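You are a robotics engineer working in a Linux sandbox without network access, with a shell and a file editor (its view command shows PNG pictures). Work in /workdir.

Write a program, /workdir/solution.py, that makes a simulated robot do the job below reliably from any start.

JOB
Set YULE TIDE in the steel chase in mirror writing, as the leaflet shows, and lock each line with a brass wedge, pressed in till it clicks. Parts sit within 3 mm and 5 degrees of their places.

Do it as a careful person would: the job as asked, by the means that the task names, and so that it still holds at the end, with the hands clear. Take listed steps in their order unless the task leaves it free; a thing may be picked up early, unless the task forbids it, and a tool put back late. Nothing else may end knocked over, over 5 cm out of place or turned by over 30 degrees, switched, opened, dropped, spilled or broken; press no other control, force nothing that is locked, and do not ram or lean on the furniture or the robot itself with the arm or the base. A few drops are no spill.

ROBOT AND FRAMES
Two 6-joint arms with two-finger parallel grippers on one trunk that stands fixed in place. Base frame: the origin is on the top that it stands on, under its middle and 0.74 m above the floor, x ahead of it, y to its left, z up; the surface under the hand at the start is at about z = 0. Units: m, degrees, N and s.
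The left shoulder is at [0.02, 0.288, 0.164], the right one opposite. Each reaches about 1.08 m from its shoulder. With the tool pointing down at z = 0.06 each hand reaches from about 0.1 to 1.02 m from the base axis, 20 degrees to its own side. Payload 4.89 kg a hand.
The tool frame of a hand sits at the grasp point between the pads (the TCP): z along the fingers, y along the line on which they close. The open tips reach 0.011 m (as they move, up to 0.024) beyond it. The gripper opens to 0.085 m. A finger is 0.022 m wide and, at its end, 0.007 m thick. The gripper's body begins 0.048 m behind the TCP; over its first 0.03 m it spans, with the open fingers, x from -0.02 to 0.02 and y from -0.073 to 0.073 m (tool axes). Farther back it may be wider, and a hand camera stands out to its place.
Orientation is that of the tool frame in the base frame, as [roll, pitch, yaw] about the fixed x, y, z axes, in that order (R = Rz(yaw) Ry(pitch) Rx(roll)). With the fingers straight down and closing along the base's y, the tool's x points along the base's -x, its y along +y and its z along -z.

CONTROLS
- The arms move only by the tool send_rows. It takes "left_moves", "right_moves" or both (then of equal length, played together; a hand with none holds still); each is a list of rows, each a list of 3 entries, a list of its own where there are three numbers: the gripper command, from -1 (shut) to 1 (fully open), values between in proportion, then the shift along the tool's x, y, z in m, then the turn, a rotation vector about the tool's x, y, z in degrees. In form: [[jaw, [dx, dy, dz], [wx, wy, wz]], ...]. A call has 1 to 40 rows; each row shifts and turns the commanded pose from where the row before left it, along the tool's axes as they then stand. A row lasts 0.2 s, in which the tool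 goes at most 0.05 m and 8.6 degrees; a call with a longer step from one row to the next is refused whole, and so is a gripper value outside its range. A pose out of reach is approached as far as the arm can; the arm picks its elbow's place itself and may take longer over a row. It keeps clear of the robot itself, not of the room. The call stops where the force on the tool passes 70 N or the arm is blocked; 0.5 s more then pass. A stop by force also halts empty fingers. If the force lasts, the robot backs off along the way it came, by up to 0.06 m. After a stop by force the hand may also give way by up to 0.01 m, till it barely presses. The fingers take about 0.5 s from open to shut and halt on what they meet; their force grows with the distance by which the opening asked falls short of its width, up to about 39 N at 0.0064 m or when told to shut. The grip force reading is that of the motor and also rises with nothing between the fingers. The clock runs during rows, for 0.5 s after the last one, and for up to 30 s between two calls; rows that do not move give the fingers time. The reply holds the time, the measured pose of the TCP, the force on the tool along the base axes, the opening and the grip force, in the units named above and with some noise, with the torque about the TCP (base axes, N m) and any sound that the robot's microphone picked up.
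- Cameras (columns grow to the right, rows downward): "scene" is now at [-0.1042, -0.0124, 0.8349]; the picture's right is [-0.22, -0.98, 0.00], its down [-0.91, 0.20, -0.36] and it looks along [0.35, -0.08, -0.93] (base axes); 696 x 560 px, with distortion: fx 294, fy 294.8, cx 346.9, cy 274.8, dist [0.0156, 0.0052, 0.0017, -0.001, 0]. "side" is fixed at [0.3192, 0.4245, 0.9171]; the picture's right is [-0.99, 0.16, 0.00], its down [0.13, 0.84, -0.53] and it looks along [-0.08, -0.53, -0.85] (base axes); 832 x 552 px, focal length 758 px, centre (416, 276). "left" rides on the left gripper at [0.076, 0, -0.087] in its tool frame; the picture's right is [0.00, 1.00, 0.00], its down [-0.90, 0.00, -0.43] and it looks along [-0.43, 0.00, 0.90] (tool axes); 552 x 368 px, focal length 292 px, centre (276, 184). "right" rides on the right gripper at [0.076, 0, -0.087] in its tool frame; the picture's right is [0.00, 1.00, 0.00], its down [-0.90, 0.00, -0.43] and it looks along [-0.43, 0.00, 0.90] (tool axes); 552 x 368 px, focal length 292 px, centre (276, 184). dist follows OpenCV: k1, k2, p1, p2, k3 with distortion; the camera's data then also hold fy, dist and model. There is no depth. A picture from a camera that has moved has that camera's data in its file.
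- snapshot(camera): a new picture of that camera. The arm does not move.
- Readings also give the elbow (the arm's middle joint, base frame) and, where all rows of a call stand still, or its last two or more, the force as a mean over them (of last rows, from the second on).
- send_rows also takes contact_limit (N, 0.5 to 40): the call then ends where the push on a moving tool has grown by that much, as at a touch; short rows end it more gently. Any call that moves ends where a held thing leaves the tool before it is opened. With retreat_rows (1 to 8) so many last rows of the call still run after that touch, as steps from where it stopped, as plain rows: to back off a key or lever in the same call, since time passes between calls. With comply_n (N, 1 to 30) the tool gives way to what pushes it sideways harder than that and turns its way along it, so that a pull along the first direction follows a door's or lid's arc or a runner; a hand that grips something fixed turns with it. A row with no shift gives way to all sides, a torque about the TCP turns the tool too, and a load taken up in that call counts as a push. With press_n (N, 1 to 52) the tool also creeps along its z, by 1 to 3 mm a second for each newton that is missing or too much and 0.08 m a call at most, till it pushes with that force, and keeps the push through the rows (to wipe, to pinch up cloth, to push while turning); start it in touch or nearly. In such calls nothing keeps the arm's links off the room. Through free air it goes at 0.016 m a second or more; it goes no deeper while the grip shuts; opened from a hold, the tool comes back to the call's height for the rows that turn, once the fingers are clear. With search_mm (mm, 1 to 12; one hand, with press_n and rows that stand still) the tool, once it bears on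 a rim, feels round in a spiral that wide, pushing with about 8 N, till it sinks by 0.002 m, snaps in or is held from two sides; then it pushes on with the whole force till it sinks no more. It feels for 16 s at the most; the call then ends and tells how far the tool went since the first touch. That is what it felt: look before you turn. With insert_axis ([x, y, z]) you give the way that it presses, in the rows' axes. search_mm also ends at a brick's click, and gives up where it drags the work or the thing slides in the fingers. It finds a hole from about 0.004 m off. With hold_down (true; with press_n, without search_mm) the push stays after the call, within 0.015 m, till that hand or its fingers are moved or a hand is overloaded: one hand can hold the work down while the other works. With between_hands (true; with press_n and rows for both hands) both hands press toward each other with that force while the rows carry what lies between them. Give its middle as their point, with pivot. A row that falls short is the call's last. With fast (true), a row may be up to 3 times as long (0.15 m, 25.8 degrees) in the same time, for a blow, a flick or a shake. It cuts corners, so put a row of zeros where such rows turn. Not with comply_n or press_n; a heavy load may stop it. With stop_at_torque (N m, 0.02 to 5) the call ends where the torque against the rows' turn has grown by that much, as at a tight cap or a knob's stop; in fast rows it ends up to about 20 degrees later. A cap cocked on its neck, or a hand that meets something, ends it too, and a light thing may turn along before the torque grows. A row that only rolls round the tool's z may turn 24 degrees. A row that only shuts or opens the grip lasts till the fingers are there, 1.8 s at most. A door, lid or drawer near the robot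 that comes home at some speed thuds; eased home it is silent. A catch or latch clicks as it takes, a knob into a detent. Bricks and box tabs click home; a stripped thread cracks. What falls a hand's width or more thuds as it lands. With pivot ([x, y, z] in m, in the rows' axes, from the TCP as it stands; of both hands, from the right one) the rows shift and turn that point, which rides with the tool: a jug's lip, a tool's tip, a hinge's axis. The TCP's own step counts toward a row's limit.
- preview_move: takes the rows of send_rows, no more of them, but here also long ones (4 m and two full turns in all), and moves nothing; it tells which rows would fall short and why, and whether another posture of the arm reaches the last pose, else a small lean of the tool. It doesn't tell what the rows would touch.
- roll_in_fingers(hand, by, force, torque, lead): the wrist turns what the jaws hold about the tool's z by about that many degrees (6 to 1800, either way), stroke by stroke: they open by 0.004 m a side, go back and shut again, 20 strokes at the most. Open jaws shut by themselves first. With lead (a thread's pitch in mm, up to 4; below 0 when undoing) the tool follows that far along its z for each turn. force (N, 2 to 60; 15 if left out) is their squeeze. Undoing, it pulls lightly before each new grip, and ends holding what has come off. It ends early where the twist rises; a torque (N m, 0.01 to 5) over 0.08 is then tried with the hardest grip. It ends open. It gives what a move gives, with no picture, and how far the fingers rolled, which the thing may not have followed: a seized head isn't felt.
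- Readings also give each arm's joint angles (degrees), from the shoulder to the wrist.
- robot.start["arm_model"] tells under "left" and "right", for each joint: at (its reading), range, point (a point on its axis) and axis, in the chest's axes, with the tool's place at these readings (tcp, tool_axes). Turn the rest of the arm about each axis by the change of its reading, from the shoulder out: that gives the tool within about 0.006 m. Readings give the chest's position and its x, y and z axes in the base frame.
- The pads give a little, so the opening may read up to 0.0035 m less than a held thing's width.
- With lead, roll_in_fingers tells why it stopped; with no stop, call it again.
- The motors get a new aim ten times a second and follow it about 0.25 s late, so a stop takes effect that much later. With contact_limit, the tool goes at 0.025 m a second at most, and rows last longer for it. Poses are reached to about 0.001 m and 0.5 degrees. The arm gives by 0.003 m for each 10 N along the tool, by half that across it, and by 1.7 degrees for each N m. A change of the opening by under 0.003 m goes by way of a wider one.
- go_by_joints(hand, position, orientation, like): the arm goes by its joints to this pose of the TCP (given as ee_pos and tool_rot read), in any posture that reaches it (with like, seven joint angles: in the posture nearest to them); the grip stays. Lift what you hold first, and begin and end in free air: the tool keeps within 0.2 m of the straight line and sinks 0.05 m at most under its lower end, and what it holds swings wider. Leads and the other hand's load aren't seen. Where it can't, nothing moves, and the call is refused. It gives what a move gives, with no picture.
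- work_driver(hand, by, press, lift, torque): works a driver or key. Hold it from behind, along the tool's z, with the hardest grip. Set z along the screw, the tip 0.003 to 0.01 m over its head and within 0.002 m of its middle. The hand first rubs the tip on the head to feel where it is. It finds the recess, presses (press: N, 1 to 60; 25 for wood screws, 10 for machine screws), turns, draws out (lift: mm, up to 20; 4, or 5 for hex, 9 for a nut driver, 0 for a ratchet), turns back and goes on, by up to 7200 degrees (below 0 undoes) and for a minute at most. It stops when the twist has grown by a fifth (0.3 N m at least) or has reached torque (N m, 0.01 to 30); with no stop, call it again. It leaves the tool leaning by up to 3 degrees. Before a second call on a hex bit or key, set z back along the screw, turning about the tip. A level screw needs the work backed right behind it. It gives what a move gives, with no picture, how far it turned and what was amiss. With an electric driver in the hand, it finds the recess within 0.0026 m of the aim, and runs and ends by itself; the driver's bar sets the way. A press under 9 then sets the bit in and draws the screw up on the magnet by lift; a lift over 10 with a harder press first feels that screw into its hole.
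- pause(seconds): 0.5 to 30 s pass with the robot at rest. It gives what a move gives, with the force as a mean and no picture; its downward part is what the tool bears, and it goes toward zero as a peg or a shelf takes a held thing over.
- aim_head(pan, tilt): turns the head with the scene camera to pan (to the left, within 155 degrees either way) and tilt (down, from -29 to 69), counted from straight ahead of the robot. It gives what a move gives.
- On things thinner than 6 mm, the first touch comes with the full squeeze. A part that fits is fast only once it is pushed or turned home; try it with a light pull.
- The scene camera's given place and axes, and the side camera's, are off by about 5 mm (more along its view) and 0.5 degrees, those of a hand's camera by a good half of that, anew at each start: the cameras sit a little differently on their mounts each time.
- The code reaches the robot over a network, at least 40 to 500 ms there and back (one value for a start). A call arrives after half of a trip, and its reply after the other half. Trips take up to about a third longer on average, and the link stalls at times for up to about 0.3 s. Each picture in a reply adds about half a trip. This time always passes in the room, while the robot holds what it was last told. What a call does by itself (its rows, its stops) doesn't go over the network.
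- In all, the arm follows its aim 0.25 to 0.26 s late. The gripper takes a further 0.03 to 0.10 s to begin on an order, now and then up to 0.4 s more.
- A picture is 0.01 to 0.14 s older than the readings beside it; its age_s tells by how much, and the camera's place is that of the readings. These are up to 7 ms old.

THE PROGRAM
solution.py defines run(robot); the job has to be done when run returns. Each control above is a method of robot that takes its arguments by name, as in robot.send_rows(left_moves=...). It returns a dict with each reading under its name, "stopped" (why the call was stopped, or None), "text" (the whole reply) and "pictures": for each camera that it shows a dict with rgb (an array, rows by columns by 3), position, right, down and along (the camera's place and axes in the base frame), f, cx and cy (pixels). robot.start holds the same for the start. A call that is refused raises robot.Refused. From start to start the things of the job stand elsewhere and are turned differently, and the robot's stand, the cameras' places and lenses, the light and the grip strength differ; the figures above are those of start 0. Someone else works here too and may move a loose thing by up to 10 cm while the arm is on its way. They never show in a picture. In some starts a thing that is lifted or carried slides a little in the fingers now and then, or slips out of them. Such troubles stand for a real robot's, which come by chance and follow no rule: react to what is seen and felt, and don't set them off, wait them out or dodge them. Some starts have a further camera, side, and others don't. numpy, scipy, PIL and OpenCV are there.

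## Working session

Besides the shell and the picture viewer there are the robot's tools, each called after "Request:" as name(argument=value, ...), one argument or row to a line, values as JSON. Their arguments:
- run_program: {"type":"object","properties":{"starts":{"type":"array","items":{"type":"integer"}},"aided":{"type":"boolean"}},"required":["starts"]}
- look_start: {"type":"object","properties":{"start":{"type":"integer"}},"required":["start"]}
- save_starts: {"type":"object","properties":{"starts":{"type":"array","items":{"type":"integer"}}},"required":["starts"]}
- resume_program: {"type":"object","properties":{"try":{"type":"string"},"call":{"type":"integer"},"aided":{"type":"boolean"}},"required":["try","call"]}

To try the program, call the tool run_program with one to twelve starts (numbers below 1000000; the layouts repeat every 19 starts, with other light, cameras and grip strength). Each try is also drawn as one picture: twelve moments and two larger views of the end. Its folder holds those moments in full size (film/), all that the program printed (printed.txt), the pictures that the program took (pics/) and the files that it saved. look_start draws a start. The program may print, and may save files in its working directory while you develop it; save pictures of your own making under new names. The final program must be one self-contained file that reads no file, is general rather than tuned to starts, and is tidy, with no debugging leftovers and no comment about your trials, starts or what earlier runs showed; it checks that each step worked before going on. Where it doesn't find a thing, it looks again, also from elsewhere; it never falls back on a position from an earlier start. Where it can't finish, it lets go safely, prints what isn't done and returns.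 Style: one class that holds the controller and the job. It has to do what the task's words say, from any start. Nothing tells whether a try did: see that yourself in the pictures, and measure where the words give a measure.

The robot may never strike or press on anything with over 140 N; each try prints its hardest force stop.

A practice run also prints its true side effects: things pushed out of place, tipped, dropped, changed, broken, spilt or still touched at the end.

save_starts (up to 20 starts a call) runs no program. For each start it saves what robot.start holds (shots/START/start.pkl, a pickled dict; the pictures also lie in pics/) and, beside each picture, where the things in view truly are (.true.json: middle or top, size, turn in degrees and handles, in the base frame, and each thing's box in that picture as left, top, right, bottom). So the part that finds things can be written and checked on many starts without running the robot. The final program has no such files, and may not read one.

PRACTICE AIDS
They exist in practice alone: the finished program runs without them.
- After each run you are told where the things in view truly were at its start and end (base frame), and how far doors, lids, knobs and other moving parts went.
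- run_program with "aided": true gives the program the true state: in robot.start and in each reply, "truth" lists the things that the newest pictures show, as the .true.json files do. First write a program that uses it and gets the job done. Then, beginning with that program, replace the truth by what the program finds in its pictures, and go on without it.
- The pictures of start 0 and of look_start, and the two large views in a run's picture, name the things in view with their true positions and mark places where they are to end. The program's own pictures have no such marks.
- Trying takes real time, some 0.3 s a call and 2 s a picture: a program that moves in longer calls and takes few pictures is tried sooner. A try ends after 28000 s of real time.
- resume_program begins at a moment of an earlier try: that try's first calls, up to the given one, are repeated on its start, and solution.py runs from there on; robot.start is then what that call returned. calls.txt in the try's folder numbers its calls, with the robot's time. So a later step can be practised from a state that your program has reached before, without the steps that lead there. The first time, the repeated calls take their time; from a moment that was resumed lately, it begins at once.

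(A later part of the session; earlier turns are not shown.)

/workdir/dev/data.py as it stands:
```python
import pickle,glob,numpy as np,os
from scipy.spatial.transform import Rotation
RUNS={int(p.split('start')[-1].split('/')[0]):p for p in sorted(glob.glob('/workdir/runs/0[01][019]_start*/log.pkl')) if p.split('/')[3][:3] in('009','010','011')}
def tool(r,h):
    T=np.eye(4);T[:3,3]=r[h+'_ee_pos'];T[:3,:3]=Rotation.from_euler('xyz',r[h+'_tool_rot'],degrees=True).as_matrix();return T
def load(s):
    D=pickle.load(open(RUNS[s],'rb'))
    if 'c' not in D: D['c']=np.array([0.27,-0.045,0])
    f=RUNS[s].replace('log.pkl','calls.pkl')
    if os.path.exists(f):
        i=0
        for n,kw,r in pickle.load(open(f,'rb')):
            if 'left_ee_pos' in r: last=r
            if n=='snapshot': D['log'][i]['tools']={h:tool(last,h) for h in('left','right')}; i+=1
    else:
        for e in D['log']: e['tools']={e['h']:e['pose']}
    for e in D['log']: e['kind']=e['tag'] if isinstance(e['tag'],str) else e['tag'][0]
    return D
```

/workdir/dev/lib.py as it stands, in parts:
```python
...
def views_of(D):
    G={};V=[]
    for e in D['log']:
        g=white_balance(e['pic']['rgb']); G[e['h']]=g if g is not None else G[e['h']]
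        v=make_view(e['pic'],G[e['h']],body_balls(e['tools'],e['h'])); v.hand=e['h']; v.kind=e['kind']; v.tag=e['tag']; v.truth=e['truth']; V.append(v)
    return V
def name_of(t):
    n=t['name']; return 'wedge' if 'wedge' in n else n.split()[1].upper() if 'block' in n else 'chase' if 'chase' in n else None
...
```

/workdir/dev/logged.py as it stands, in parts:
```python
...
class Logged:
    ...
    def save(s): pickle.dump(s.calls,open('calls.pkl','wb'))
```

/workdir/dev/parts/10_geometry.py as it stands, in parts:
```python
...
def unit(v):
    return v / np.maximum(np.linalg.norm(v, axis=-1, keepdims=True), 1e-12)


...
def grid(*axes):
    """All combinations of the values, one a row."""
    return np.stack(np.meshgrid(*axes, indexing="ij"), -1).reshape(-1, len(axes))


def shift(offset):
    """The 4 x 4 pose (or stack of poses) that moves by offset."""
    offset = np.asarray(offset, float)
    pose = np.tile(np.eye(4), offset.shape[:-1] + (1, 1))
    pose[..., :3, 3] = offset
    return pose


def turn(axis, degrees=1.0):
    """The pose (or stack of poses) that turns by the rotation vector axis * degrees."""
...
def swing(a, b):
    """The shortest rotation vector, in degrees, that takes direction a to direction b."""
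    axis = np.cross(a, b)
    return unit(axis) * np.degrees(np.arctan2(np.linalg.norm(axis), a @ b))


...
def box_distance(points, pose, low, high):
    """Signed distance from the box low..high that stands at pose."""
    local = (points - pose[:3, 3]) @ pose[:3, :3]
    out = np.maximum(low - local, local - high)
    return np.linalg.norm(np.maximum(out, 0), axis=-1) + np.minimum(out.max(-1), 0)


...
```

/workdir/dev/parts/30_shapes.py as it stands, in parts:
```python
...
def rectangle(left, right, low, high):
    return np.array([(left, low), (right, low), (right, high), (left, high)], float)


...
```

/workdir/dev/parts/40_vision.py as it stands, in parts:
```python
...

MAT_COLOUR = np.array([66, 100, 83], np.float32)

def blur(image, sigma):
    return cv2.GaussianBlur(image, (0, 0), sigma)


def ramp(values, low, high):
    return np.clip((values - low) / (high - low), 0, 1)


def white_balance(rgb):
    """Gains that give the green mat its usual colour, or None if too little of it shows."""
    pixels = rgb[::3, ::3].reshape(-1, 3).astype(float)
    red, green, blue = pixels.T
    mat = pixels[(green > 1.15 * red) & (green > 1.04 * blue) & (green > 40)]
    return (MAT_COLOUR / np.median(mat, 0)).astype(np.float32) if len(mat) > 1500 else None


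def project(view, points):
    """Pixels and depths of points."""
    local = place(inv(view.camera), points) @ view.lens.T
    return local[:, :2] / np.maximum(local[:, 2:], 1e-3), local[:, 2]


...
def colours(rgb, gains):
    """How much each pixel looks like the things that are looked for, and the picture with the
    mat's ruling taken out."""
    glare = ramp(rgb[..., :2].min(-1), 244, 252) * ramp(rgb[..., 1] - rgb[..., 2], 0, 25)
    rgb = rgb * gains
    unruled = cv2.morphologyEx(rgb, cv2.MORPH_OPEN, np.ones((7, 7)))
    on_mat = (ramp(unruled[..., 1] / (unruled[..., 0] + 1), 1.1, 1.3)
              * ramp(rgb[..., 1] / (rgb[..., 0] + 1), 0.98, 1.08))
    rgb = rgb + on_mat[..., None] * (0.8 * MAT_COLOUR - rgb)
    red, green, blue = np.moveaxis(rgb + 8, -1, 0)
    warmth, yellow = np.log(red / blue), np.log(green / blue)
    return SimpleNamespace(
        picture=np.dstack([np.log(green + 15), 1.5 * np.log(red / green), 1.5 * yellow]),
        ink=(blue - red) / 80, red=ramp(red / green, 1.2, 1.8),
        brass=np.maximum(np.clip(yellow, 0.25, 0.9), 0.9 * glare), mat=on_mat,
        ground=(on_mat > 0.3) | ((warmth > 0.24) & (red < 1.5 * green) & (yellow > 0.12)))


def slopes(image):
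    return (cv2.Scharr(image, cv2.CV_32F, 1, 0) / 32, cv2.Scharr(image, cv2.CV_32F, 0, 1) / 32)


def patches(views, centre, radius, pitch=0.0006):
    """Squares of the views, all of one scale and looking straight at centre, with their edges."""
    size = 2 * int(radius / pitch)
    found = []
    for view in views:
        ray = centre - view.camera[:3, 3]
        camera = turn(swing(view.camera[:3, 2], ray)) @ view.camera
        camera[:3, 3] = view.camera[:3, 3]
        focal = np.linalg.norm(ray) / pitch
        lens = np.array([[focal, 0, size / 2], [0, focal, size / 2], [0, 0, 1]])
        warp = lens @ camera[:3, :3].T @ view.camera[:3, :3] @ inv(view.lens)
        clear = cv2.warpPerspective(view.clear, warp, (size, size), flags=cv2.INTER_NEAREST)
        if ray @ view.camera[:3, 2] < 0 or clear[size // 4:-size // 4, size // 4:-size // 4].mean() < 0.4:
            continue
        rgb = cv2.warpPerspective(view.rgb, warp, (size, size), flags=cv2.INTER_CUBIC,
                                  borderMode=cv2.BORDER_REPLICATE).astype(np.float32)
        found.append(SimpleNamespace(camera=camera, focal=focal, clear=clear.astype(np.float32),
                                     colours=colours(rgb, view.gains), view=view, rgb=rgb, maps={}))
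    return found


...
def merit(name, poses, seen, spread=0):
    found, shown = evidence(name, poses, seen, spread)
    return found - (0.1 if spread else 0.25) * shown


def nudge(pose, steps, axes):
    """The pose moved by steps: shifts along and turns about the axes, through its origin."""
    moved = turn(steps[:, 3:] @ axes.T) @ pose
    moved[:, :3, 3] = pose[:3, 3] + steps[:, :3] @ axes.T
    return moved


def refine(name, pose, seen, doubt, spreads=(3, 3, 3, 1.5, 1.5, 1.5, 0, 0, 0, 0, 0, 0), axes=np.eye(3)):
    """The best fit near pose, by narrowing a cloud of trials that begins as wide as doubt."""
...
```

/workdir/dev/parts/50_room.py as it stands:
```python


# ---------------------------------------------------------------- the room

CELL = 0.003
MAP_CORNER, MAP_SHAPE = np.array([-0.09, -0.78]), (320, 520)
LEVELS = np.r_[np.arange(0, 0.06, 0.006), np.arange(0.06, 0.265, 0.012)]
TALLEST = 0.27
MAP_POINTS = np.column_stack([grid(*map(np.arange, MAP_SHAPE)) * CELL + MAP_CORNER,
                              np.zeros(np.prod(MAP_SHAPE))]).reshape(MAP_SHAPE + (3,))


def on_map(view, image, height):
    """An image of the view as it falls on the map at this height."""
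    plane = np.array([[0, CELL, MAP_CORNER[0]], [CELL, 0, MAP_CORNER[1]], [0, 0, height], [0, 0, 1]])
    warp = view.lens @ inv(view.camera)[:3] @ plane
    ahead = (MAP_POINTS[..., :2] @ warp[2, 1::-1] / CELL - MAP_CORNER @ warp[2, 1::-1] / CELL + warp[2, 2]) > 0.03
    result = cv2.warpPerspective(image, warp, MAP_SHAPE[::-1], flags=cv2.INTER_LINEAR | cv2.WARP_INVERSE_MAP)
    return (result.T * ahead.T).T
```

View /workdir/tmp/a.png

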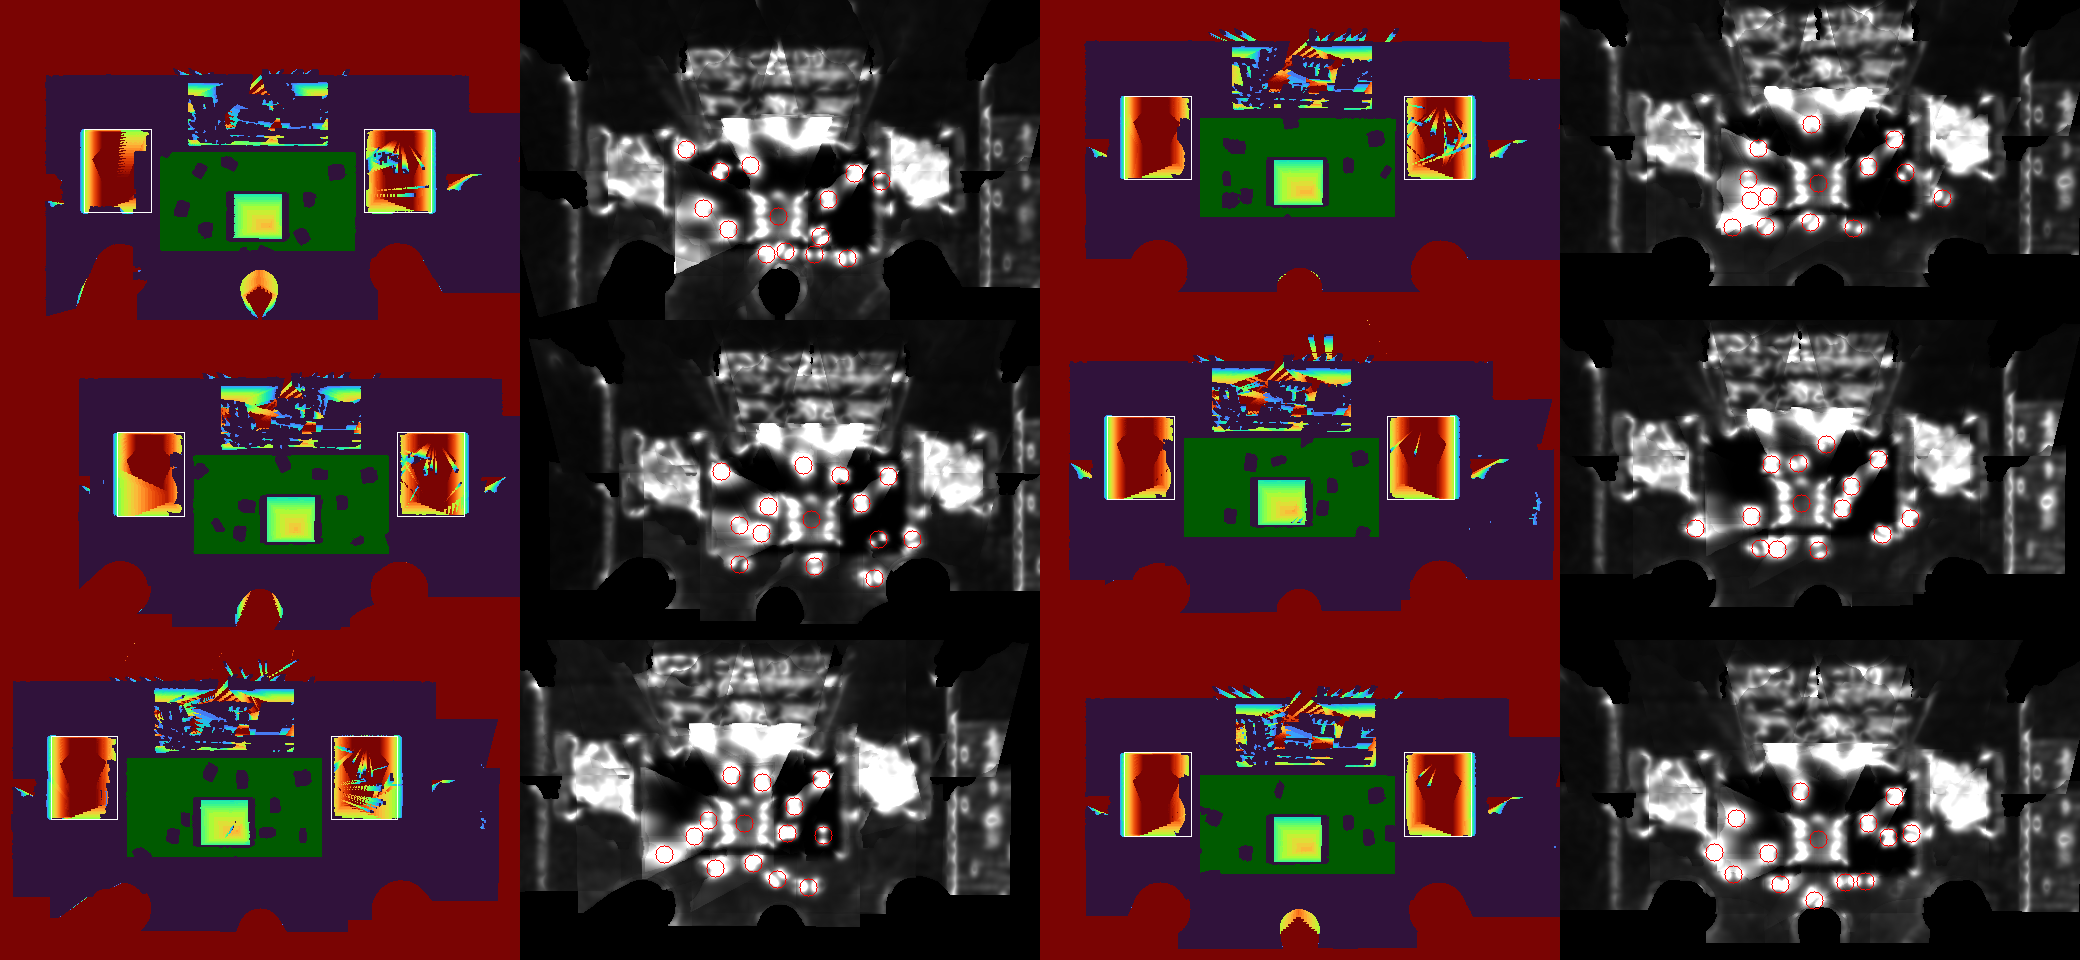

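```bash
cd /workdir/dev && cat > t13.py <<'E'
from lib import *
ims=[]
for s,k in ((4,15),(1,0),(18,14),(18,15)):
    D=load(s); v=views_of(D)[k]
    c=colours(v.rgb,v.gains); r=cv2.GaussianBlur(v.rgb*v.gains,(0,0),1)+8
    y=np.log(r[...,1]/r[...,2]); w=np.log(r[...,0]/r[...,1])
    cm=lambda a,lo,hi:cv2.applyColorMap((ramp(a,lo,hi)*255).astype(np.uint8),cv2.COLORMAP_TURBO)[...,::-1]
    ims+=[np.clip(v.rgb*v.gains*(0.5+0.5*v.clear[...,None]),0,255).astype(np.uint8),cm(y,0,0.4),cm(w,-0.1,0.3),np.clip(c.picture*[60,200,200]+[-130,128,60],0,255).astype(np.uint8)]
save('../tmp/a.png',[cv2.resize(i,None,fx=0.85,fy=0.85,interpolation=cv2.INTER_AREA) for i in ims],4)
E
OMP_NUM_THREADS=1 python t13.py
```

```text
(no output)
```

View /workdir/tmp/a.png

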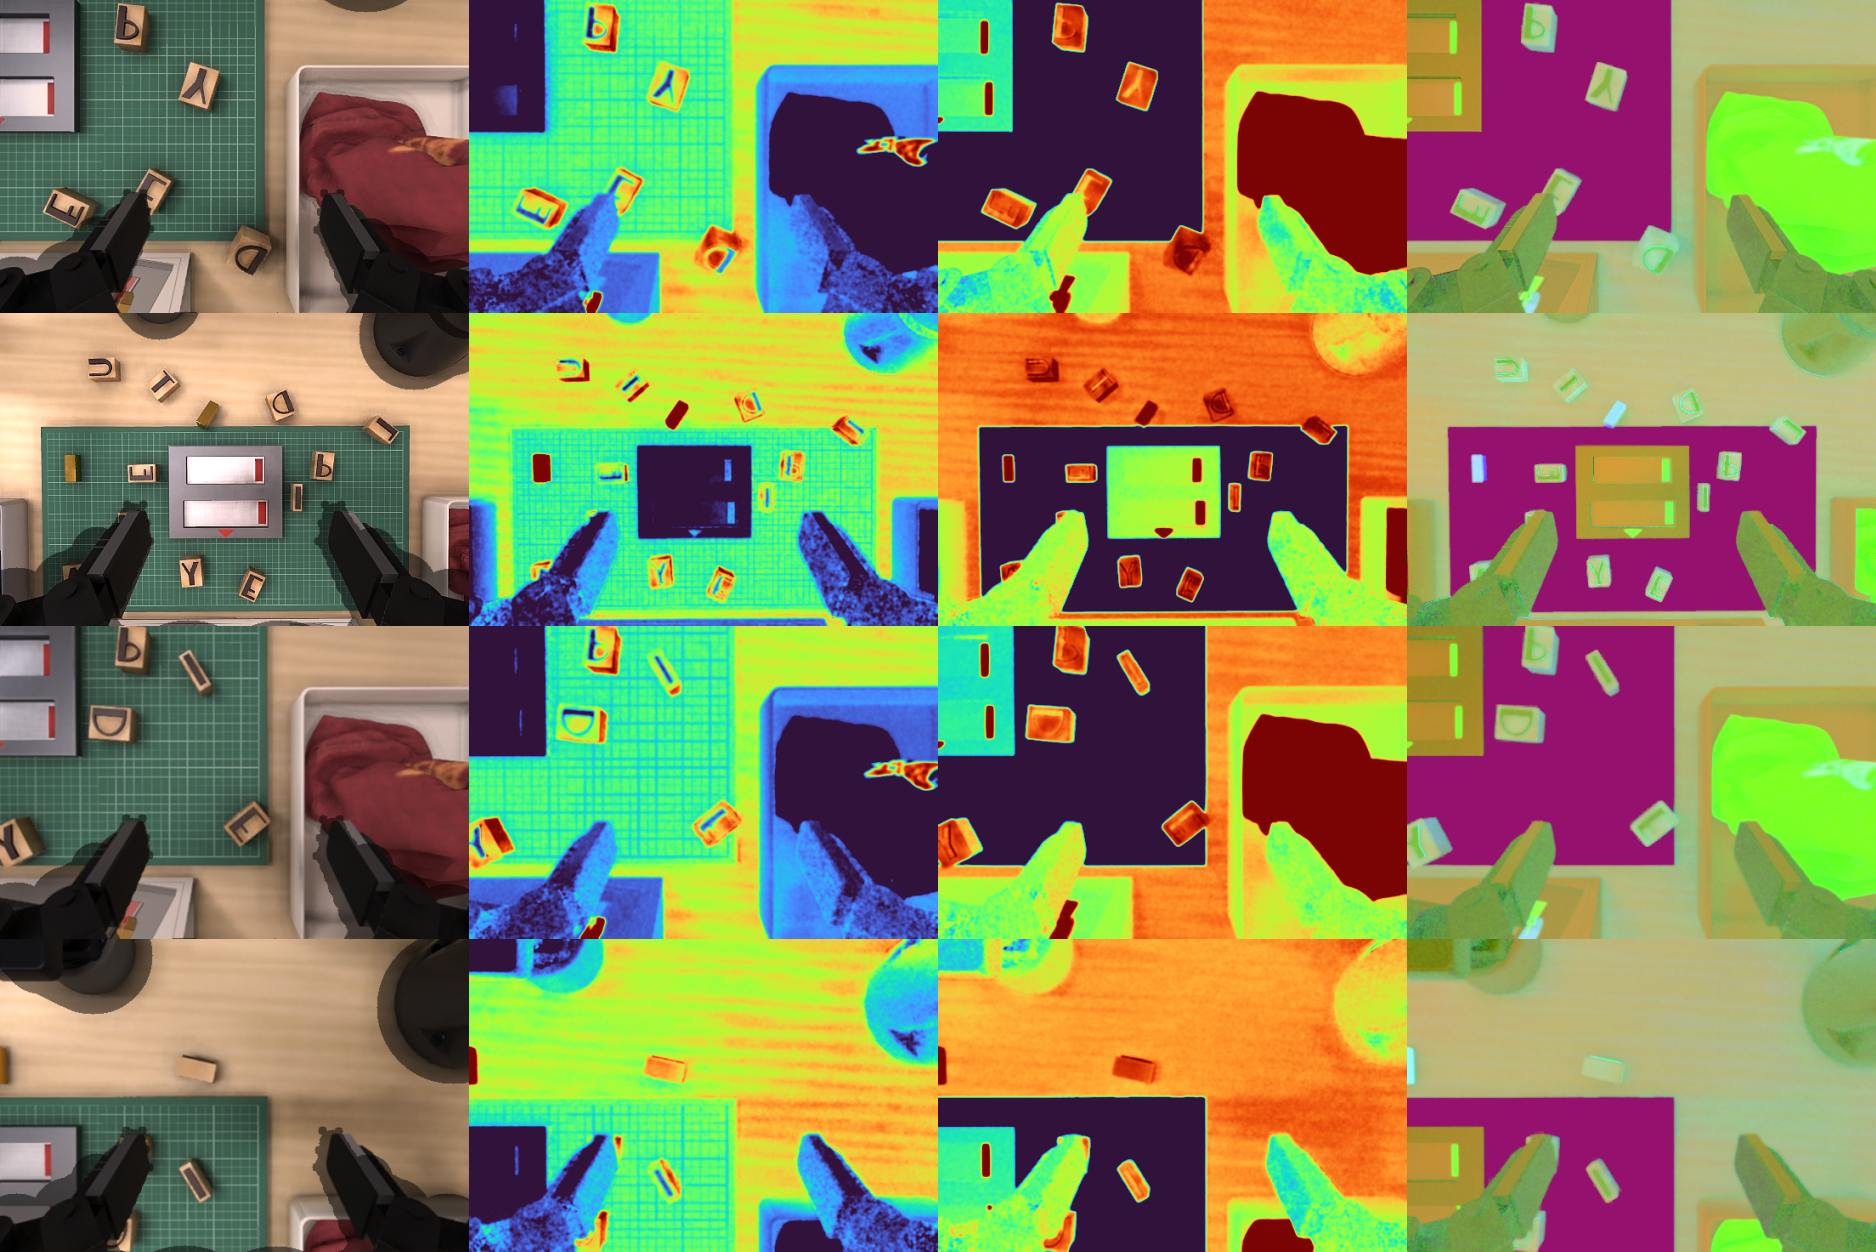

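```bash
cd /workdir/dev && sed -i 's/np.array(\[66, 100, 83\], np.float32)/np.array([60, 100, 82], np.float32)/' parts/40_vision.py && cat > t14.py <<'E'
from lib import *
for s in (4,18,20):
    D=load(s)
    for h in SIDE:
        G=np.array([g for e in D['log'] if e['h']==h and (g:=white_balance(e['pic']['rgb'])) is not None])
        print(s,h,'\n G',G[:,1].round(2),'\n r',np.log(G[:,0]/G[:,1]).round(2),'\n b',np.log(G[:,2]/G[:,1]).round(2))
E
OMP_NUM_THREADS=1 python t14.py
```

```text
4 left 
 G [0.98 0.92 0.89 0.98 1.06 1.22 0.92 1.11 0.96 1.09 0.93 0.97 0.95 1.08 0.93 1.   0.91 1.   1.16 0.92 1.14 1.33] 
 r [0.07 0.07 0.08 0.07 0.06 0.02 0.07 0.08 0.06 0.08 0.06 0.06 0.07 0.07 0.08 0.07 0.06 0.07 0.07 0.05 0.02 0.07] 
 b [-0.1  -0.09 -0.09 -0.08 -0.09 -0.08 -0.09 -0.09 -0.1  -0.08 -0.09 -0.09 -0.09 -0.08 -0.09 -0.09 -0.09 -0.08 -0.09 -0.09 -0.1  -0.09]
4 right 
 G [0.83 0.88 0.85 0.81 0.99 1.22 0.87 0.85 0.99 0.96 1.25 0.98 1.01 1.56 1.09 0.91 0.93 1.03 1.08 1.05 1.05] 
 r [-0.01  0.01 -0.   -0.   -0.01 -0.02  0.   -0.   -0.01  0.01 -0.02 -0.03 -0.01 -0.04  0.02 -0.02  0.01  0.    0.01  0.    0.  ] 
 b [-0.06 -0.07 -0.06 -0.07 -0.07 -0.07 -0.07 -0.06 -0.07 -0.06 -0.08 -0.07 -0.07 -0.06 -0.06 -0.07 -0.07 -0.07 -0.06 -0.08 -0.08]
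18 left 
 G [0.9  0.81 0.95 1.1  1.22 0.93 0.99 0.96 1.1  1.02 0.91 1.02 0.98 0.85 0.91 0.98 1.02] 
 r [-0.06 -0.06 -0.03 -0.04 -0.09 -0.05 -0.05 -0.07 -0.06 -0.07 -0.07 -0.08 -0.04 -0.04 -0.07 -0.06 -0.08] 
 b [ 0.    0.01  0.01  0.01  0.    0.01  0.01 -0.01  0.01 -0.01 -0.01  0.   -0.    0.01  0.   -0.    0.  ]
18 right 
 G [1.02 0.95 0.96 0.94 0.86 0.96 0.93 0.93 1.05 1.2  0.91 0.99 1.12 1.08 1.09 1.19 1.09 0.88 0.94 1.11 1.01 1.08 1.1 ] 
 r [-0.    0.02  0.01  0.01 -0.01 -0.01  0.   -0.01  0.    0.02  0.   -0.01 -0.01 -0.    0.    0.01  0.   -0.   -0.01  0.    0.01  0.01  0.01] 
 b [-0.02 -0.03 -0.03 -0.03 -0.04 -0.03 -0.04 -0.04 -0.03 -0.03 -0.04 -0.04 -0.03 -0.02 -0.03 -0.02 -0.03 -0.05 -0.05 -0.03 -0.03 -0.04 -0.03]
20 left 
 G [1.59 1.52 1.28 1.37 1.39 1.45 1.3  1.54 1.47 1.45 1.49 1.39 1.45 1.64] 
 r [-0.13 -0.11 -0.11 -0.11 -0.11 -0.13 -0.12 -0.12 -0.12 -0.13 -0.13 -0.11 -0.13 -0.14] 
 b [0.07 0.08 0.06 0.08 0.07 0.07 0.07 0.08 0.05 0.07 0.05 0.07 0.07 0.06]
20 right 
 G [1.33 1.19 1.39 1.23 1.32 1.39 1.27 1.33 1.1  1.25 1.43 1.19 1.25 1.41 1.45 1.37 1.33 1.25 1.12 1.39 1.43 1.3 ] 
 r [-0.11 -0.12 -0.11 -0.11 -0.11 -0.13 -0.13 -0.11 -0.13 -0.12 -0.11 -0.12 -0.12 -0.14 -0.11 -0.11 -0.11 -0.12 -0.12 -0.11 -0.11 -0.12] 
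 b [0.08 0.07 0.07 0.07 0.07 0.07 0.06 0.08 0.06 0.07 0.08 0.07 0.07 0.08 0.07 0.08 0.08 0.07 0.06 0.07 0.08 0.07]
```

```bash
cd /workdir/dev && python - <<'E'
s=open('parts/40_vision.py').read()
a=s.index('def white_balance'); b=s.index('def project')
s=s[:a]+'''def white_balance(rgb):
    """Gains that give the green mat its usual colour, or None if too little of it shows."""
    pixels, gains = blur(rgb, 2)[::3, ::3].reshape(-1, 3), np.ones(3, np.float32)
    for _ in range(3):
        red, green, blue = (pixels * gains).T
        mat = pixels[(green > 1.15 * red) & (green > 1.03 * blue) & (green > 40)]
        if len(mat) < 1500:
            return None
        gains = MAT_COLOUR / np.median(mat, 0).astype(np.float32)
    return gains


'''+s[b:]
s=s.replace("np.array([60, 100, 82], np.float32)","np.array([65, 100, 83], np.float32)")
s=s.replace("""    warmth, yellow = np.log(red / blue), np.log(green / blue)
""","""    yellow = np.log(green / blue)
""")
s=s.replace("ground=(on_mat > 0.3) | ((warmth > 0.24) & (red < 1.5 * green) & (yellow > 0.12)))","ground=(on_mat > 0.3) | ((blur(yellow, 1) > 0.19) & (red < 1.5 * green)))")
s=s.replace("pitch=0.0006","pitch=0.0007")
s+='''

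FLAT = np.array([0, 0, 0, 0, 0, 0])
UPRIGHT = [np.eye(4)]
FALLEN = [turn(Y, 90), turn(Y, -90), turn(Y, 180), turn(X, 90), turn(X, -90)]


def depth_below(name, pose):
    """How far the thing reaches below its middle."""
    return np.abs(pose[..., 2, :3]) @ SHAPES[name].half


def settle(fit, seen):
    """The fit laid exactly flat, if it is nearly so and at the height of the table or the mat."""
    face = np.argmax(np.abs(fit.pose[2, :3]))
    lean = swing(fit.pose[:3, face] * np.sign(fit.pose[2, face]), Z)
    pose = nudge(fit.pose, np.r_[0, 0, 0, lean][None], np.eye(3))[0]
    foot = pose[2, 3] - depth_below(fit.name, pose)
    level = min((0, MAT_TOP), key=lambda level: abs(level - foot))
    if np.linalg.norm(lean) < 7 and abs(level - foot) < 0.003:
        flat = refine(fit.name, shift((level - foot) * Z) @ pose, seen, (5e-4, 5e-4, 0, 0, 0, 1), (0,) * 6)
        if flat.merit > 0.9 * fit.merit:
            return flat
    return fit


def recognise(spot, views, mat, names, attitudes):
    """The best fits of these things, lying in these attitudes, near a spot."""
    views = sorted(views, key=lambda view: np.linalg.norm(view.camera[:3, 3] - spot))
    seen = patches(views, spot, 0.055)[:4]
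    edge = box_distance(spot[None], mat.pose, -mat.half - Z, mat.half + Z)[0]
    outward = unit(np.array([box_distance(spot[None] + 1e-4 * way, mat.pose, -mat.half - Z, mat.half + Z)[0] - edge for way in (X, Y, Z)]))
    rests = [(np.eye(4), MAT_TOP)] * int(edge < 0.012) + [(np.eye(4), 0)] * int(edge > -0.003)
    rests += [(turn(np.cross(Z, outward), 20), 0.007)] * int(-0.012 < edge < 0.03)
    steps = np.arange(-2, 3) * 0.005
    trials = grid(steps, steps, [0], np.arange(0, 360, 15))
    starts = []
    for name in names:
        for attitude in attitudes:
            for slope, level in rests:
                middle = [*spot[:2], level + depth_below(name, attitude)]
                poses = shift(trials[:, :3] + middle) @ slope @ turn(Z, trials[:, 3]) @ attitude
                merits = merit(name, poses, seen[:2], 3)
                starts.append((merits.max(), name, poses[merits.argmax()]))
    starts.sort(key=lambda start: -start[0])
    fits = [refine(name, pose, seen, (0.002, 0.002, 0.002, 5, 5, 5)) for _, name, pose in starts[:6]]
    fits.sort(key=lambda fit: -fit.merit)
    return [settle(fits[0], seen)] + fits[1:]
'''
open('parts/40_vision.py','w').write(s)
open('parts/50_room.py','w').write('''

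# ---------------------------------------------------------------- the room

CELL = 0.003
MAP_X, MAP_Y = np.arange(-0.09, 0.87, CELL), np.arange(-0.78, 0.78, CELL)
MAP_POINTS = grid(MAP_X, MAP_Y, [0]).reshape(len(MAP_X), len(MAP_Y), 3)
LEVELS = np.r_[np.arange(0, 0.06, 0.006), np.arange(0.06, 0.265, 0.012), 0.27]


def disc(radius):
    return cv2.getStructuringElement(cv2.MORPH_ELLIPSE, (2 * radius + 1,) * 2)


def without_specks(mask, least):
    _, labels, boxes, _ = cv2.connectedComponentsWithStats(mask.astype(np.uint8))
    return mask & (boxes[:, 4] > least)[labels]


def on_map(view, image, height):
    """An image of the view as it falls on the map at this height."""
    plane = np.array([[0, CELL, MAP_X[0]], [CELL, 0, MAP_Y[0]], [0, 0, height], [0, 0, 1]])
    warp = view.lens @ inv(view.camera)[:3] @ plane
    ahead = np.add.outer(np.arange(len(MAP_X)) * warp[2, 1], np.arange(len(MAP_Y)) * warp[2, 0])
    return (ahead > 0.03 - warp[2, 2]) * cv2.warpPerspective(
        image.astype(np.float32), warp, ahead.shape[::-1], flags=cv2.INTER_LINEAR | cv2.WARP_INVERSE_MAP)


def map_room(views, chase):
    """The mat, how high other things may stand (all space counts as taken unless the table or
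    the mat shows through it), and the spots where small things seem to lie."""
    free = np.zeros(LEVELS.shape + MAP_POINTS.shape[:2], bool)
    green, corners, weight = np.zeros((3,) + free.shape[1:])
    for view in views:
        seen = colours(view.rgb, view.gains)
        ground = cv2.morphologyEx(seen.ground.astype(np.uint8), cv2.MORPH_CLOSE, disc(1))
        ground = without_specks(cv2.morphologyEx(ground, cv2.MORPH_OPEN, disc(2)) * view.clear > 0, 5000)
        for level, height in zip(free, LEVELS):
            level |= on_map(view, ground, height) > 0.9
        green += on_map(view, (seen.mat - 0.3) * view.clear, MAT_TOP)
        gx, gy = slopes(blur(seen.picture, 0.7))
        scale = view.clear / ((gx ** 2 + gy ** 2).sum(-1) + 0.03 ** 2)
        width = 0.009 * view.lens[0, 0] / view.camera[2, 3]
        xx, xy, yy = (blur(g.sum(-1) * scale, width) for g in (gx * gx, gx * gy, gy * gy))
        trust = cv2.erode(view.clear, disc(5), borderValue=0) / view.camera[2, 3] ** 2
        corners += on_map(view, (xx + yy - np.hypot(xx - yy, 2 * xy)) * width * trust, 0.022)
        weight += on_map(view, trust, 0.022)
    free[-1] = True
    heights = LEVELS[free.argmax(0)]
    beside_chase = box_distance(MAP_POINTS, chase, -SHAPES["chase"].half, SHAPES["chase"].half)
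    heights[beside_chase < 0.02] = 0
    heights *= without_specks(heights > 0, 60)
    (x, y), size, angle = cv2.minAreaRect(MAP_POINTS[without_specks(green > 0, 2000), :2].astype(np.float32))
    mat = SimpleNamespace(pose=shift([x, y, 0]) @ turn(Z, angle), half=np.r_[np.add(size, CELL / 2) / 2, MAT_TOP])
    corners = blur(corners / (weight + 1), 1.5) * (heights == 0) * (beside_chase > 0.004)
    peaks = (corners > 0.35) & (corners == cv2.dilate(corners, disc(5)))
    spots = MAP_POINTS[peaks][np.argsort(-corners[peaks])] + 0.02 * Z
    return SimpleNamespace(mat=mat, heights=heights, spots=spots, corners=corners, strength=np.sort(corners[peaks])[::-1])
''')
s=open('lib.py').read()
s=s.replace("g=white_balance(e['pic']['rgb']); G[e['h']]=g if g is not None else G[e['h']]","G[e['h']]=G[e['h']] if e['h'] in G else white_balance(e['pic']['rgb'])")
open('lib.py','w').write(s)
E
cat > t12.py <<'E'
from lib import *
import pickle
CAL=pickle.load(open('../tmp/cal.pkl','rb'))
ims=[]
for s in map(int,sys.argv[1:]):
    D=load(s); V=[v for v in views_of(D) if v.kind!='close']; t0=time.time()
    for v in V: v.camera=v.camera@CAL[s][1][v.hand]
    R=map_room(V,CAL[s][0]); H=R.heights
    P=np.array([t['centre'] for t in D['things'] if name_of(t) not in(None,'chase')]); d=np.linalg.norm(P[:,None,:2]-R.spots[:,:2],axis=2)
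    print(s,'%.1f'%(time.time()-t0),len(R.spots),(d.min(1)*1e3).round(),R.strength[d.argmin(1)].min().round(2),((R.mat.pose[:2,3]-D['c'][:2]-[0.045,0])*1e3).round(1),R.mat.half)
    im=cv2.applyColorMap((np.sqrt(H/0.27)*255).astype(np.uint8),cv2.COLORMAP_TURBO)[...,::-1].copy()
    im[H==0]=np.clip(R.corners*100,0,255).astype(np.uint8)[H==0][:,None]
    C=np.array([MAP_X[0],MAP_Y[0]])
    for p in R.spots: q=(p[:2]-C)/CELL; cv2.circle(im,(round(q[1]),round(q[0])),1,(0,200,0),-1)
    for t in D['things']:
        if 'size' not in t: continue
        q=(np.array(t['centre'][:2])-C)/CELL
        if name_of(t): cv2.circle(im,(round(q[1]),round(q[0])),9,(255,0,0),1)
        elif 'tray' in t['name']: cv2.rectangle(im,(round(q[1]-0.1/CELL),round(q[0]-0.125/CELL)),(round(q[1]+0.1/CELL),round(q[0]+0.125/CELL)),(255,255,255),1)
    ims+=[im[::-1,::-1]]
save('../tmp/a.png',ims[:9],3)
E
OMP_NUM_THREADS=1 python t12.py 4 7 18 5 1 16 9 3 20 0 2 6 8 10 11 12 13 14 15 17 25 27
```

```text
4 3.6 156 [11. 16. 18.  8. 15. 14. 13. 12. 18. 21. 10. 17. 13.] 2.66 [-1.  -0.5] [0.2932 0.1478 0.009 ]
7 3.7 158 [17. 14. 16. 11. 13. 16. 15. 18. 18. 20. 13. 13. 15.] 2.64 [ 1.  -0.5] [0.2932 0.1478 0.009 ]
18 3.3 135 [ 8. 10. 18. 11. 14. 19.  7. 14. 17. 14. 15. 11. 10.] 2.33 [   6.7 -106.1] [0.166  0.4088 0.009 ]
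5 3.9 143 [11. 13. 21.  9. 15. 16. 13.  9. 14. 16. 11. 14. 11.] 2.69 [ 1.  -2.5] [0.1477 0.2932 0.009 ]
1 3.4 159 [ 8. 11. 15.  7. 12. 17. 10.  9. 18. 16. 11. 13. 14.] 2.47 [2.5 1.5] [0.2932 0.1492 0.009 ]
16 3.3 147 [10. 13. 18. 11. 16. 16. 12.  9. 19. 20. 11. 14. 11.] 3.48 [-0.  1.] [0.2947 0.1478 0.009 ]
9 3.2 171 [16. 12. 13. 11. 13. 21. 12. 16. 13. 21. 10. 15. 13.] 3.09 [   7.  -109.4] [0.1659 0.4101 0.009 ]
3 4.2 135 [19. 11. 16. 10. 13. 16. 11.  8. 12. 16.  9. 13. 11.] 2.84 [-0.5 -0.5] [0.1492 0.2932 0.009 ]
20 3.7 184 [ 8. 11. 14.  7. 12. 17. 10.  9. 18. 16. 11. 13. 14.] 2.61 [1. 0.] [0.2947 0.1478 0.009 ]
0 4.0 161 [15. 13. 13.  9. 14. 18. 12.  7. 17. 17. 10. 15. 10.] 2.56 [-0.   1.5] [0.2932 0.1478 0.009 ]
2 3.4 147 [15. 15. 14. 10. 15. 11. 74.  7. 17. 16. 12. 15. 12.] 2.39 [-0.5  1. ] [0.2947 0.1492 0.009 ]
6 3.2 140 [14. 12. 18. 14. 15. 19. 13.  9. 16. 18. 11. 14. 11.] 2.5 [1.  0.5] [0.2932 0.1478 0.009 ]
8 3.4 146 [15. 13. 17. 12.  9. 19. 16.  8. 15. 18.  8. 16. 12.] 2.71 [-0.5  0.5] [0.2932 0.1492 0.009 ]
10 3.3 162 [18. 12. 15. 10. 10. 23. 15.  9. 15. 13.  9. 13. 11.] 2.45 [-0.5 -0.5] [0.2932 0.1492 0.009 ]
11 3.4 149 [14. 10. 16.  9. 10. 18. 11.  8. 15. 18. 10. 15. 13.] 2.72 [-0.  -1.5] [0.2932 0.1478 0.009 ]
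12 3.5 166 [12. 13. 13. 12. 15. 18. 10. 12. 16. 15. 11. 14. 14.] 2.57 [1.5 1. ] [0.1492 0.2947 0.009 ]
13 3.7 149 [15. 14. 15.  9. 14. 18. 12.  8. 21. 15. 11. 14. 14.] 2.95 [1.  0.5] [0.2932 0.1478 0.009 ]
14 3.5 158 [14. 12. 16.  8.  8. 13. 13. 12. 16. 18. 12. 15. 11.] 2.72 [   5.  -108.7] [0.1658 0.4099 0.009 ]
15 3.4 164 [16.  9. 15. 10. 15. 17. 16.  9. 20. 15.  9. 13. 12. 34.] 3.11 [-0.5  1. ] [0.1492 0.2917 0.009 ]
17 3.3 160 [16. 10. 13. 14. 11. 15. 13. 11. 22. 15. 10. 15. 13.] 2.47 [   6.4 -107.5] [0.1647 0.4077 0.009 ]
25 4.0 146 [14. 12. 18. 12. 15. 19. 13.  9. 16. 18. 11. 14. 14.] 2.31 [1.  0.5] [0.2932 0.1478 0.009 ]
27 4.0 157 [11. 14. 17.  9.  9. 21. 15.  8. 15. 21. 11. 13. 11.] 2.65 [   7.9 -108.7] [0.166 0.411 0.009]
```

View /workdir/tmp/a.png

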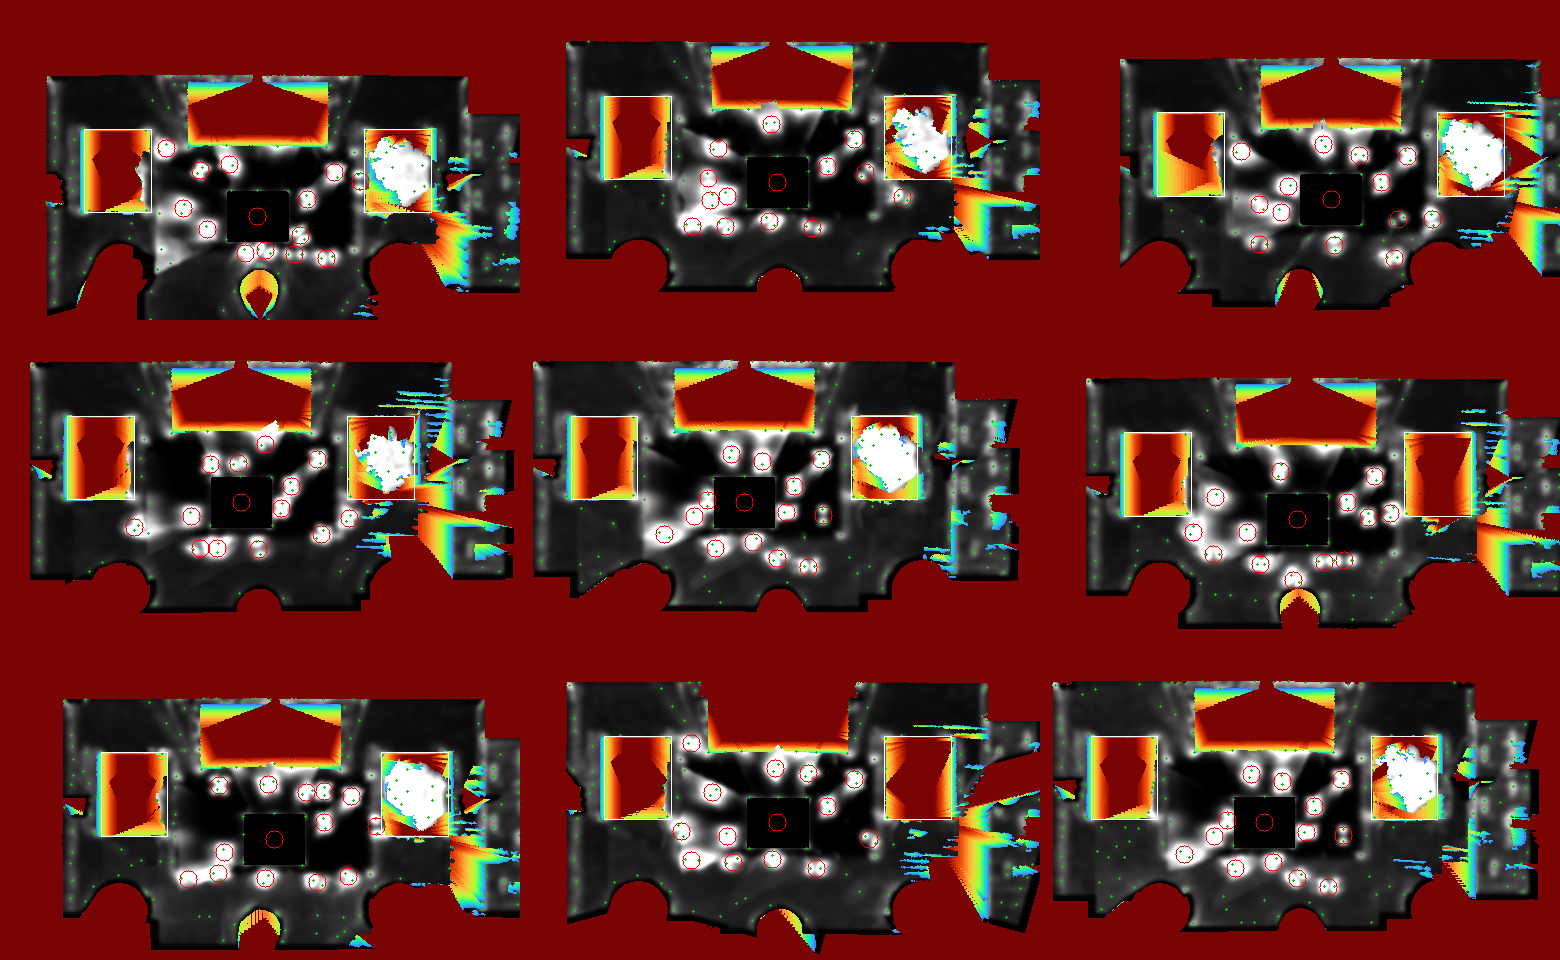

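```bash
cd /workdir/dev && python - <<'E'
s=open('parts/40_vision.py').read()
s=s.replace("""              * ramp(rgb[..., 1] / (rgb[..., 0] + 1), 0.98, 1.08))""","""              * ramp(unruled[..., 1] / (unruled[..., 2] + 1), 0.98, 1.05)
              * ramp(rgb[..., 1] / (rgb[..., 0] + 1), 0.98, 1.08))""")
open('parts/40_vision.py','w').write(s)
E
cat > t13.py <<'E'
from lib import *
ims=[]
for s in (4,18,9):
    D=load(s); V=[v for v in views_of(D) if v.kind!='close']; c0=D['c']
    inside=(np.abs(MAP_POINTS-c0-[0.135,0.42,0])<[0.115,0.09,1]).all(-1)
    n=[]
    for v in V:
        c=colours(v.rgb,v.gains); ground = cv2.morphologyEx(c.ground.astype(np.uint8), cv2.MORPH_CLOSE, disc(1))
        v.g = without_specks(cv2.morphologyEx(ground, cv2.MORPH_OPEN, disc(2)) * v.clear > 0, 5000); n.append((on_map(v,v.g,0)>0.9)[inside].sum())
    print(n); v=V[np.argmax(n)]
    r=cv2.GaussianBlur(v.rgb*v.gains,(0,0),1)+8
    y=np.log(r[...,1]/r[...,2]); w=np.log(r[...,0]/r[...,1])
    cm=lambda a,lo,hi:cv2.applyColorMap((ramp(a,lo,hi)*255).astype(np.uint8),cv2.COLORMAP_TURBO)[...,::-1]
    ims+=[np.clip(v.rgb*v.gains,0,255).astype(np.uint8),cm(y,0,0.4),cm(w,-0.1,0.3),(v.g*255).astype(np.uint8)]
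save('../tmp/a.png',[cv2.resize(i,None,fx=0.7,fy=0.7,interpolation=cv2.INTER_AREA) for i in ims],4)
E
OMP_NUM_THREADS=1 python t13.py
```

```text
[np.int64(0), np.int64(0), np.int64(0), np.int64(0), np.int64(0), np.int64(0), np.int64(0), np.int64(0), np.int64(0), np.int64(0), np.int64(0), np.int64(0), np.int64(0), np.int64(0), np.int64(0), np.int64(0), np.int64(0), np.int64(0), np.int64(0), np.int64(0), np.int64(0), np.int64(285)]
[np.int64(0), np.int64(0), np.int64(0), np.int64(0), np.int64(0), np.int64(0), np.int64(0), np.int64(0), np.int64(0), np.int64(0), np.int64(77), np.int64(0), np.int64(0), np.int64(0), np.int64(0), np.int64(0), np.int64(0), np.int64(0), np.int64(0), np.int64(0), np.int64(233)]
[np.int64(0), np.int64(0), np.int64(0), np.int64(0), np.int64(0), np.int64(0), np.int64(0), np.int64(0), np.int64(0), np.int64(0), np.int64(0), np.int64(71), np.int64(0), np.int64(0), np.int64(0), np.int64(0), np.int64(0), np.int64(0), np.int64(0), np.int64(0), np.int64(0), np.int64(101)]
```

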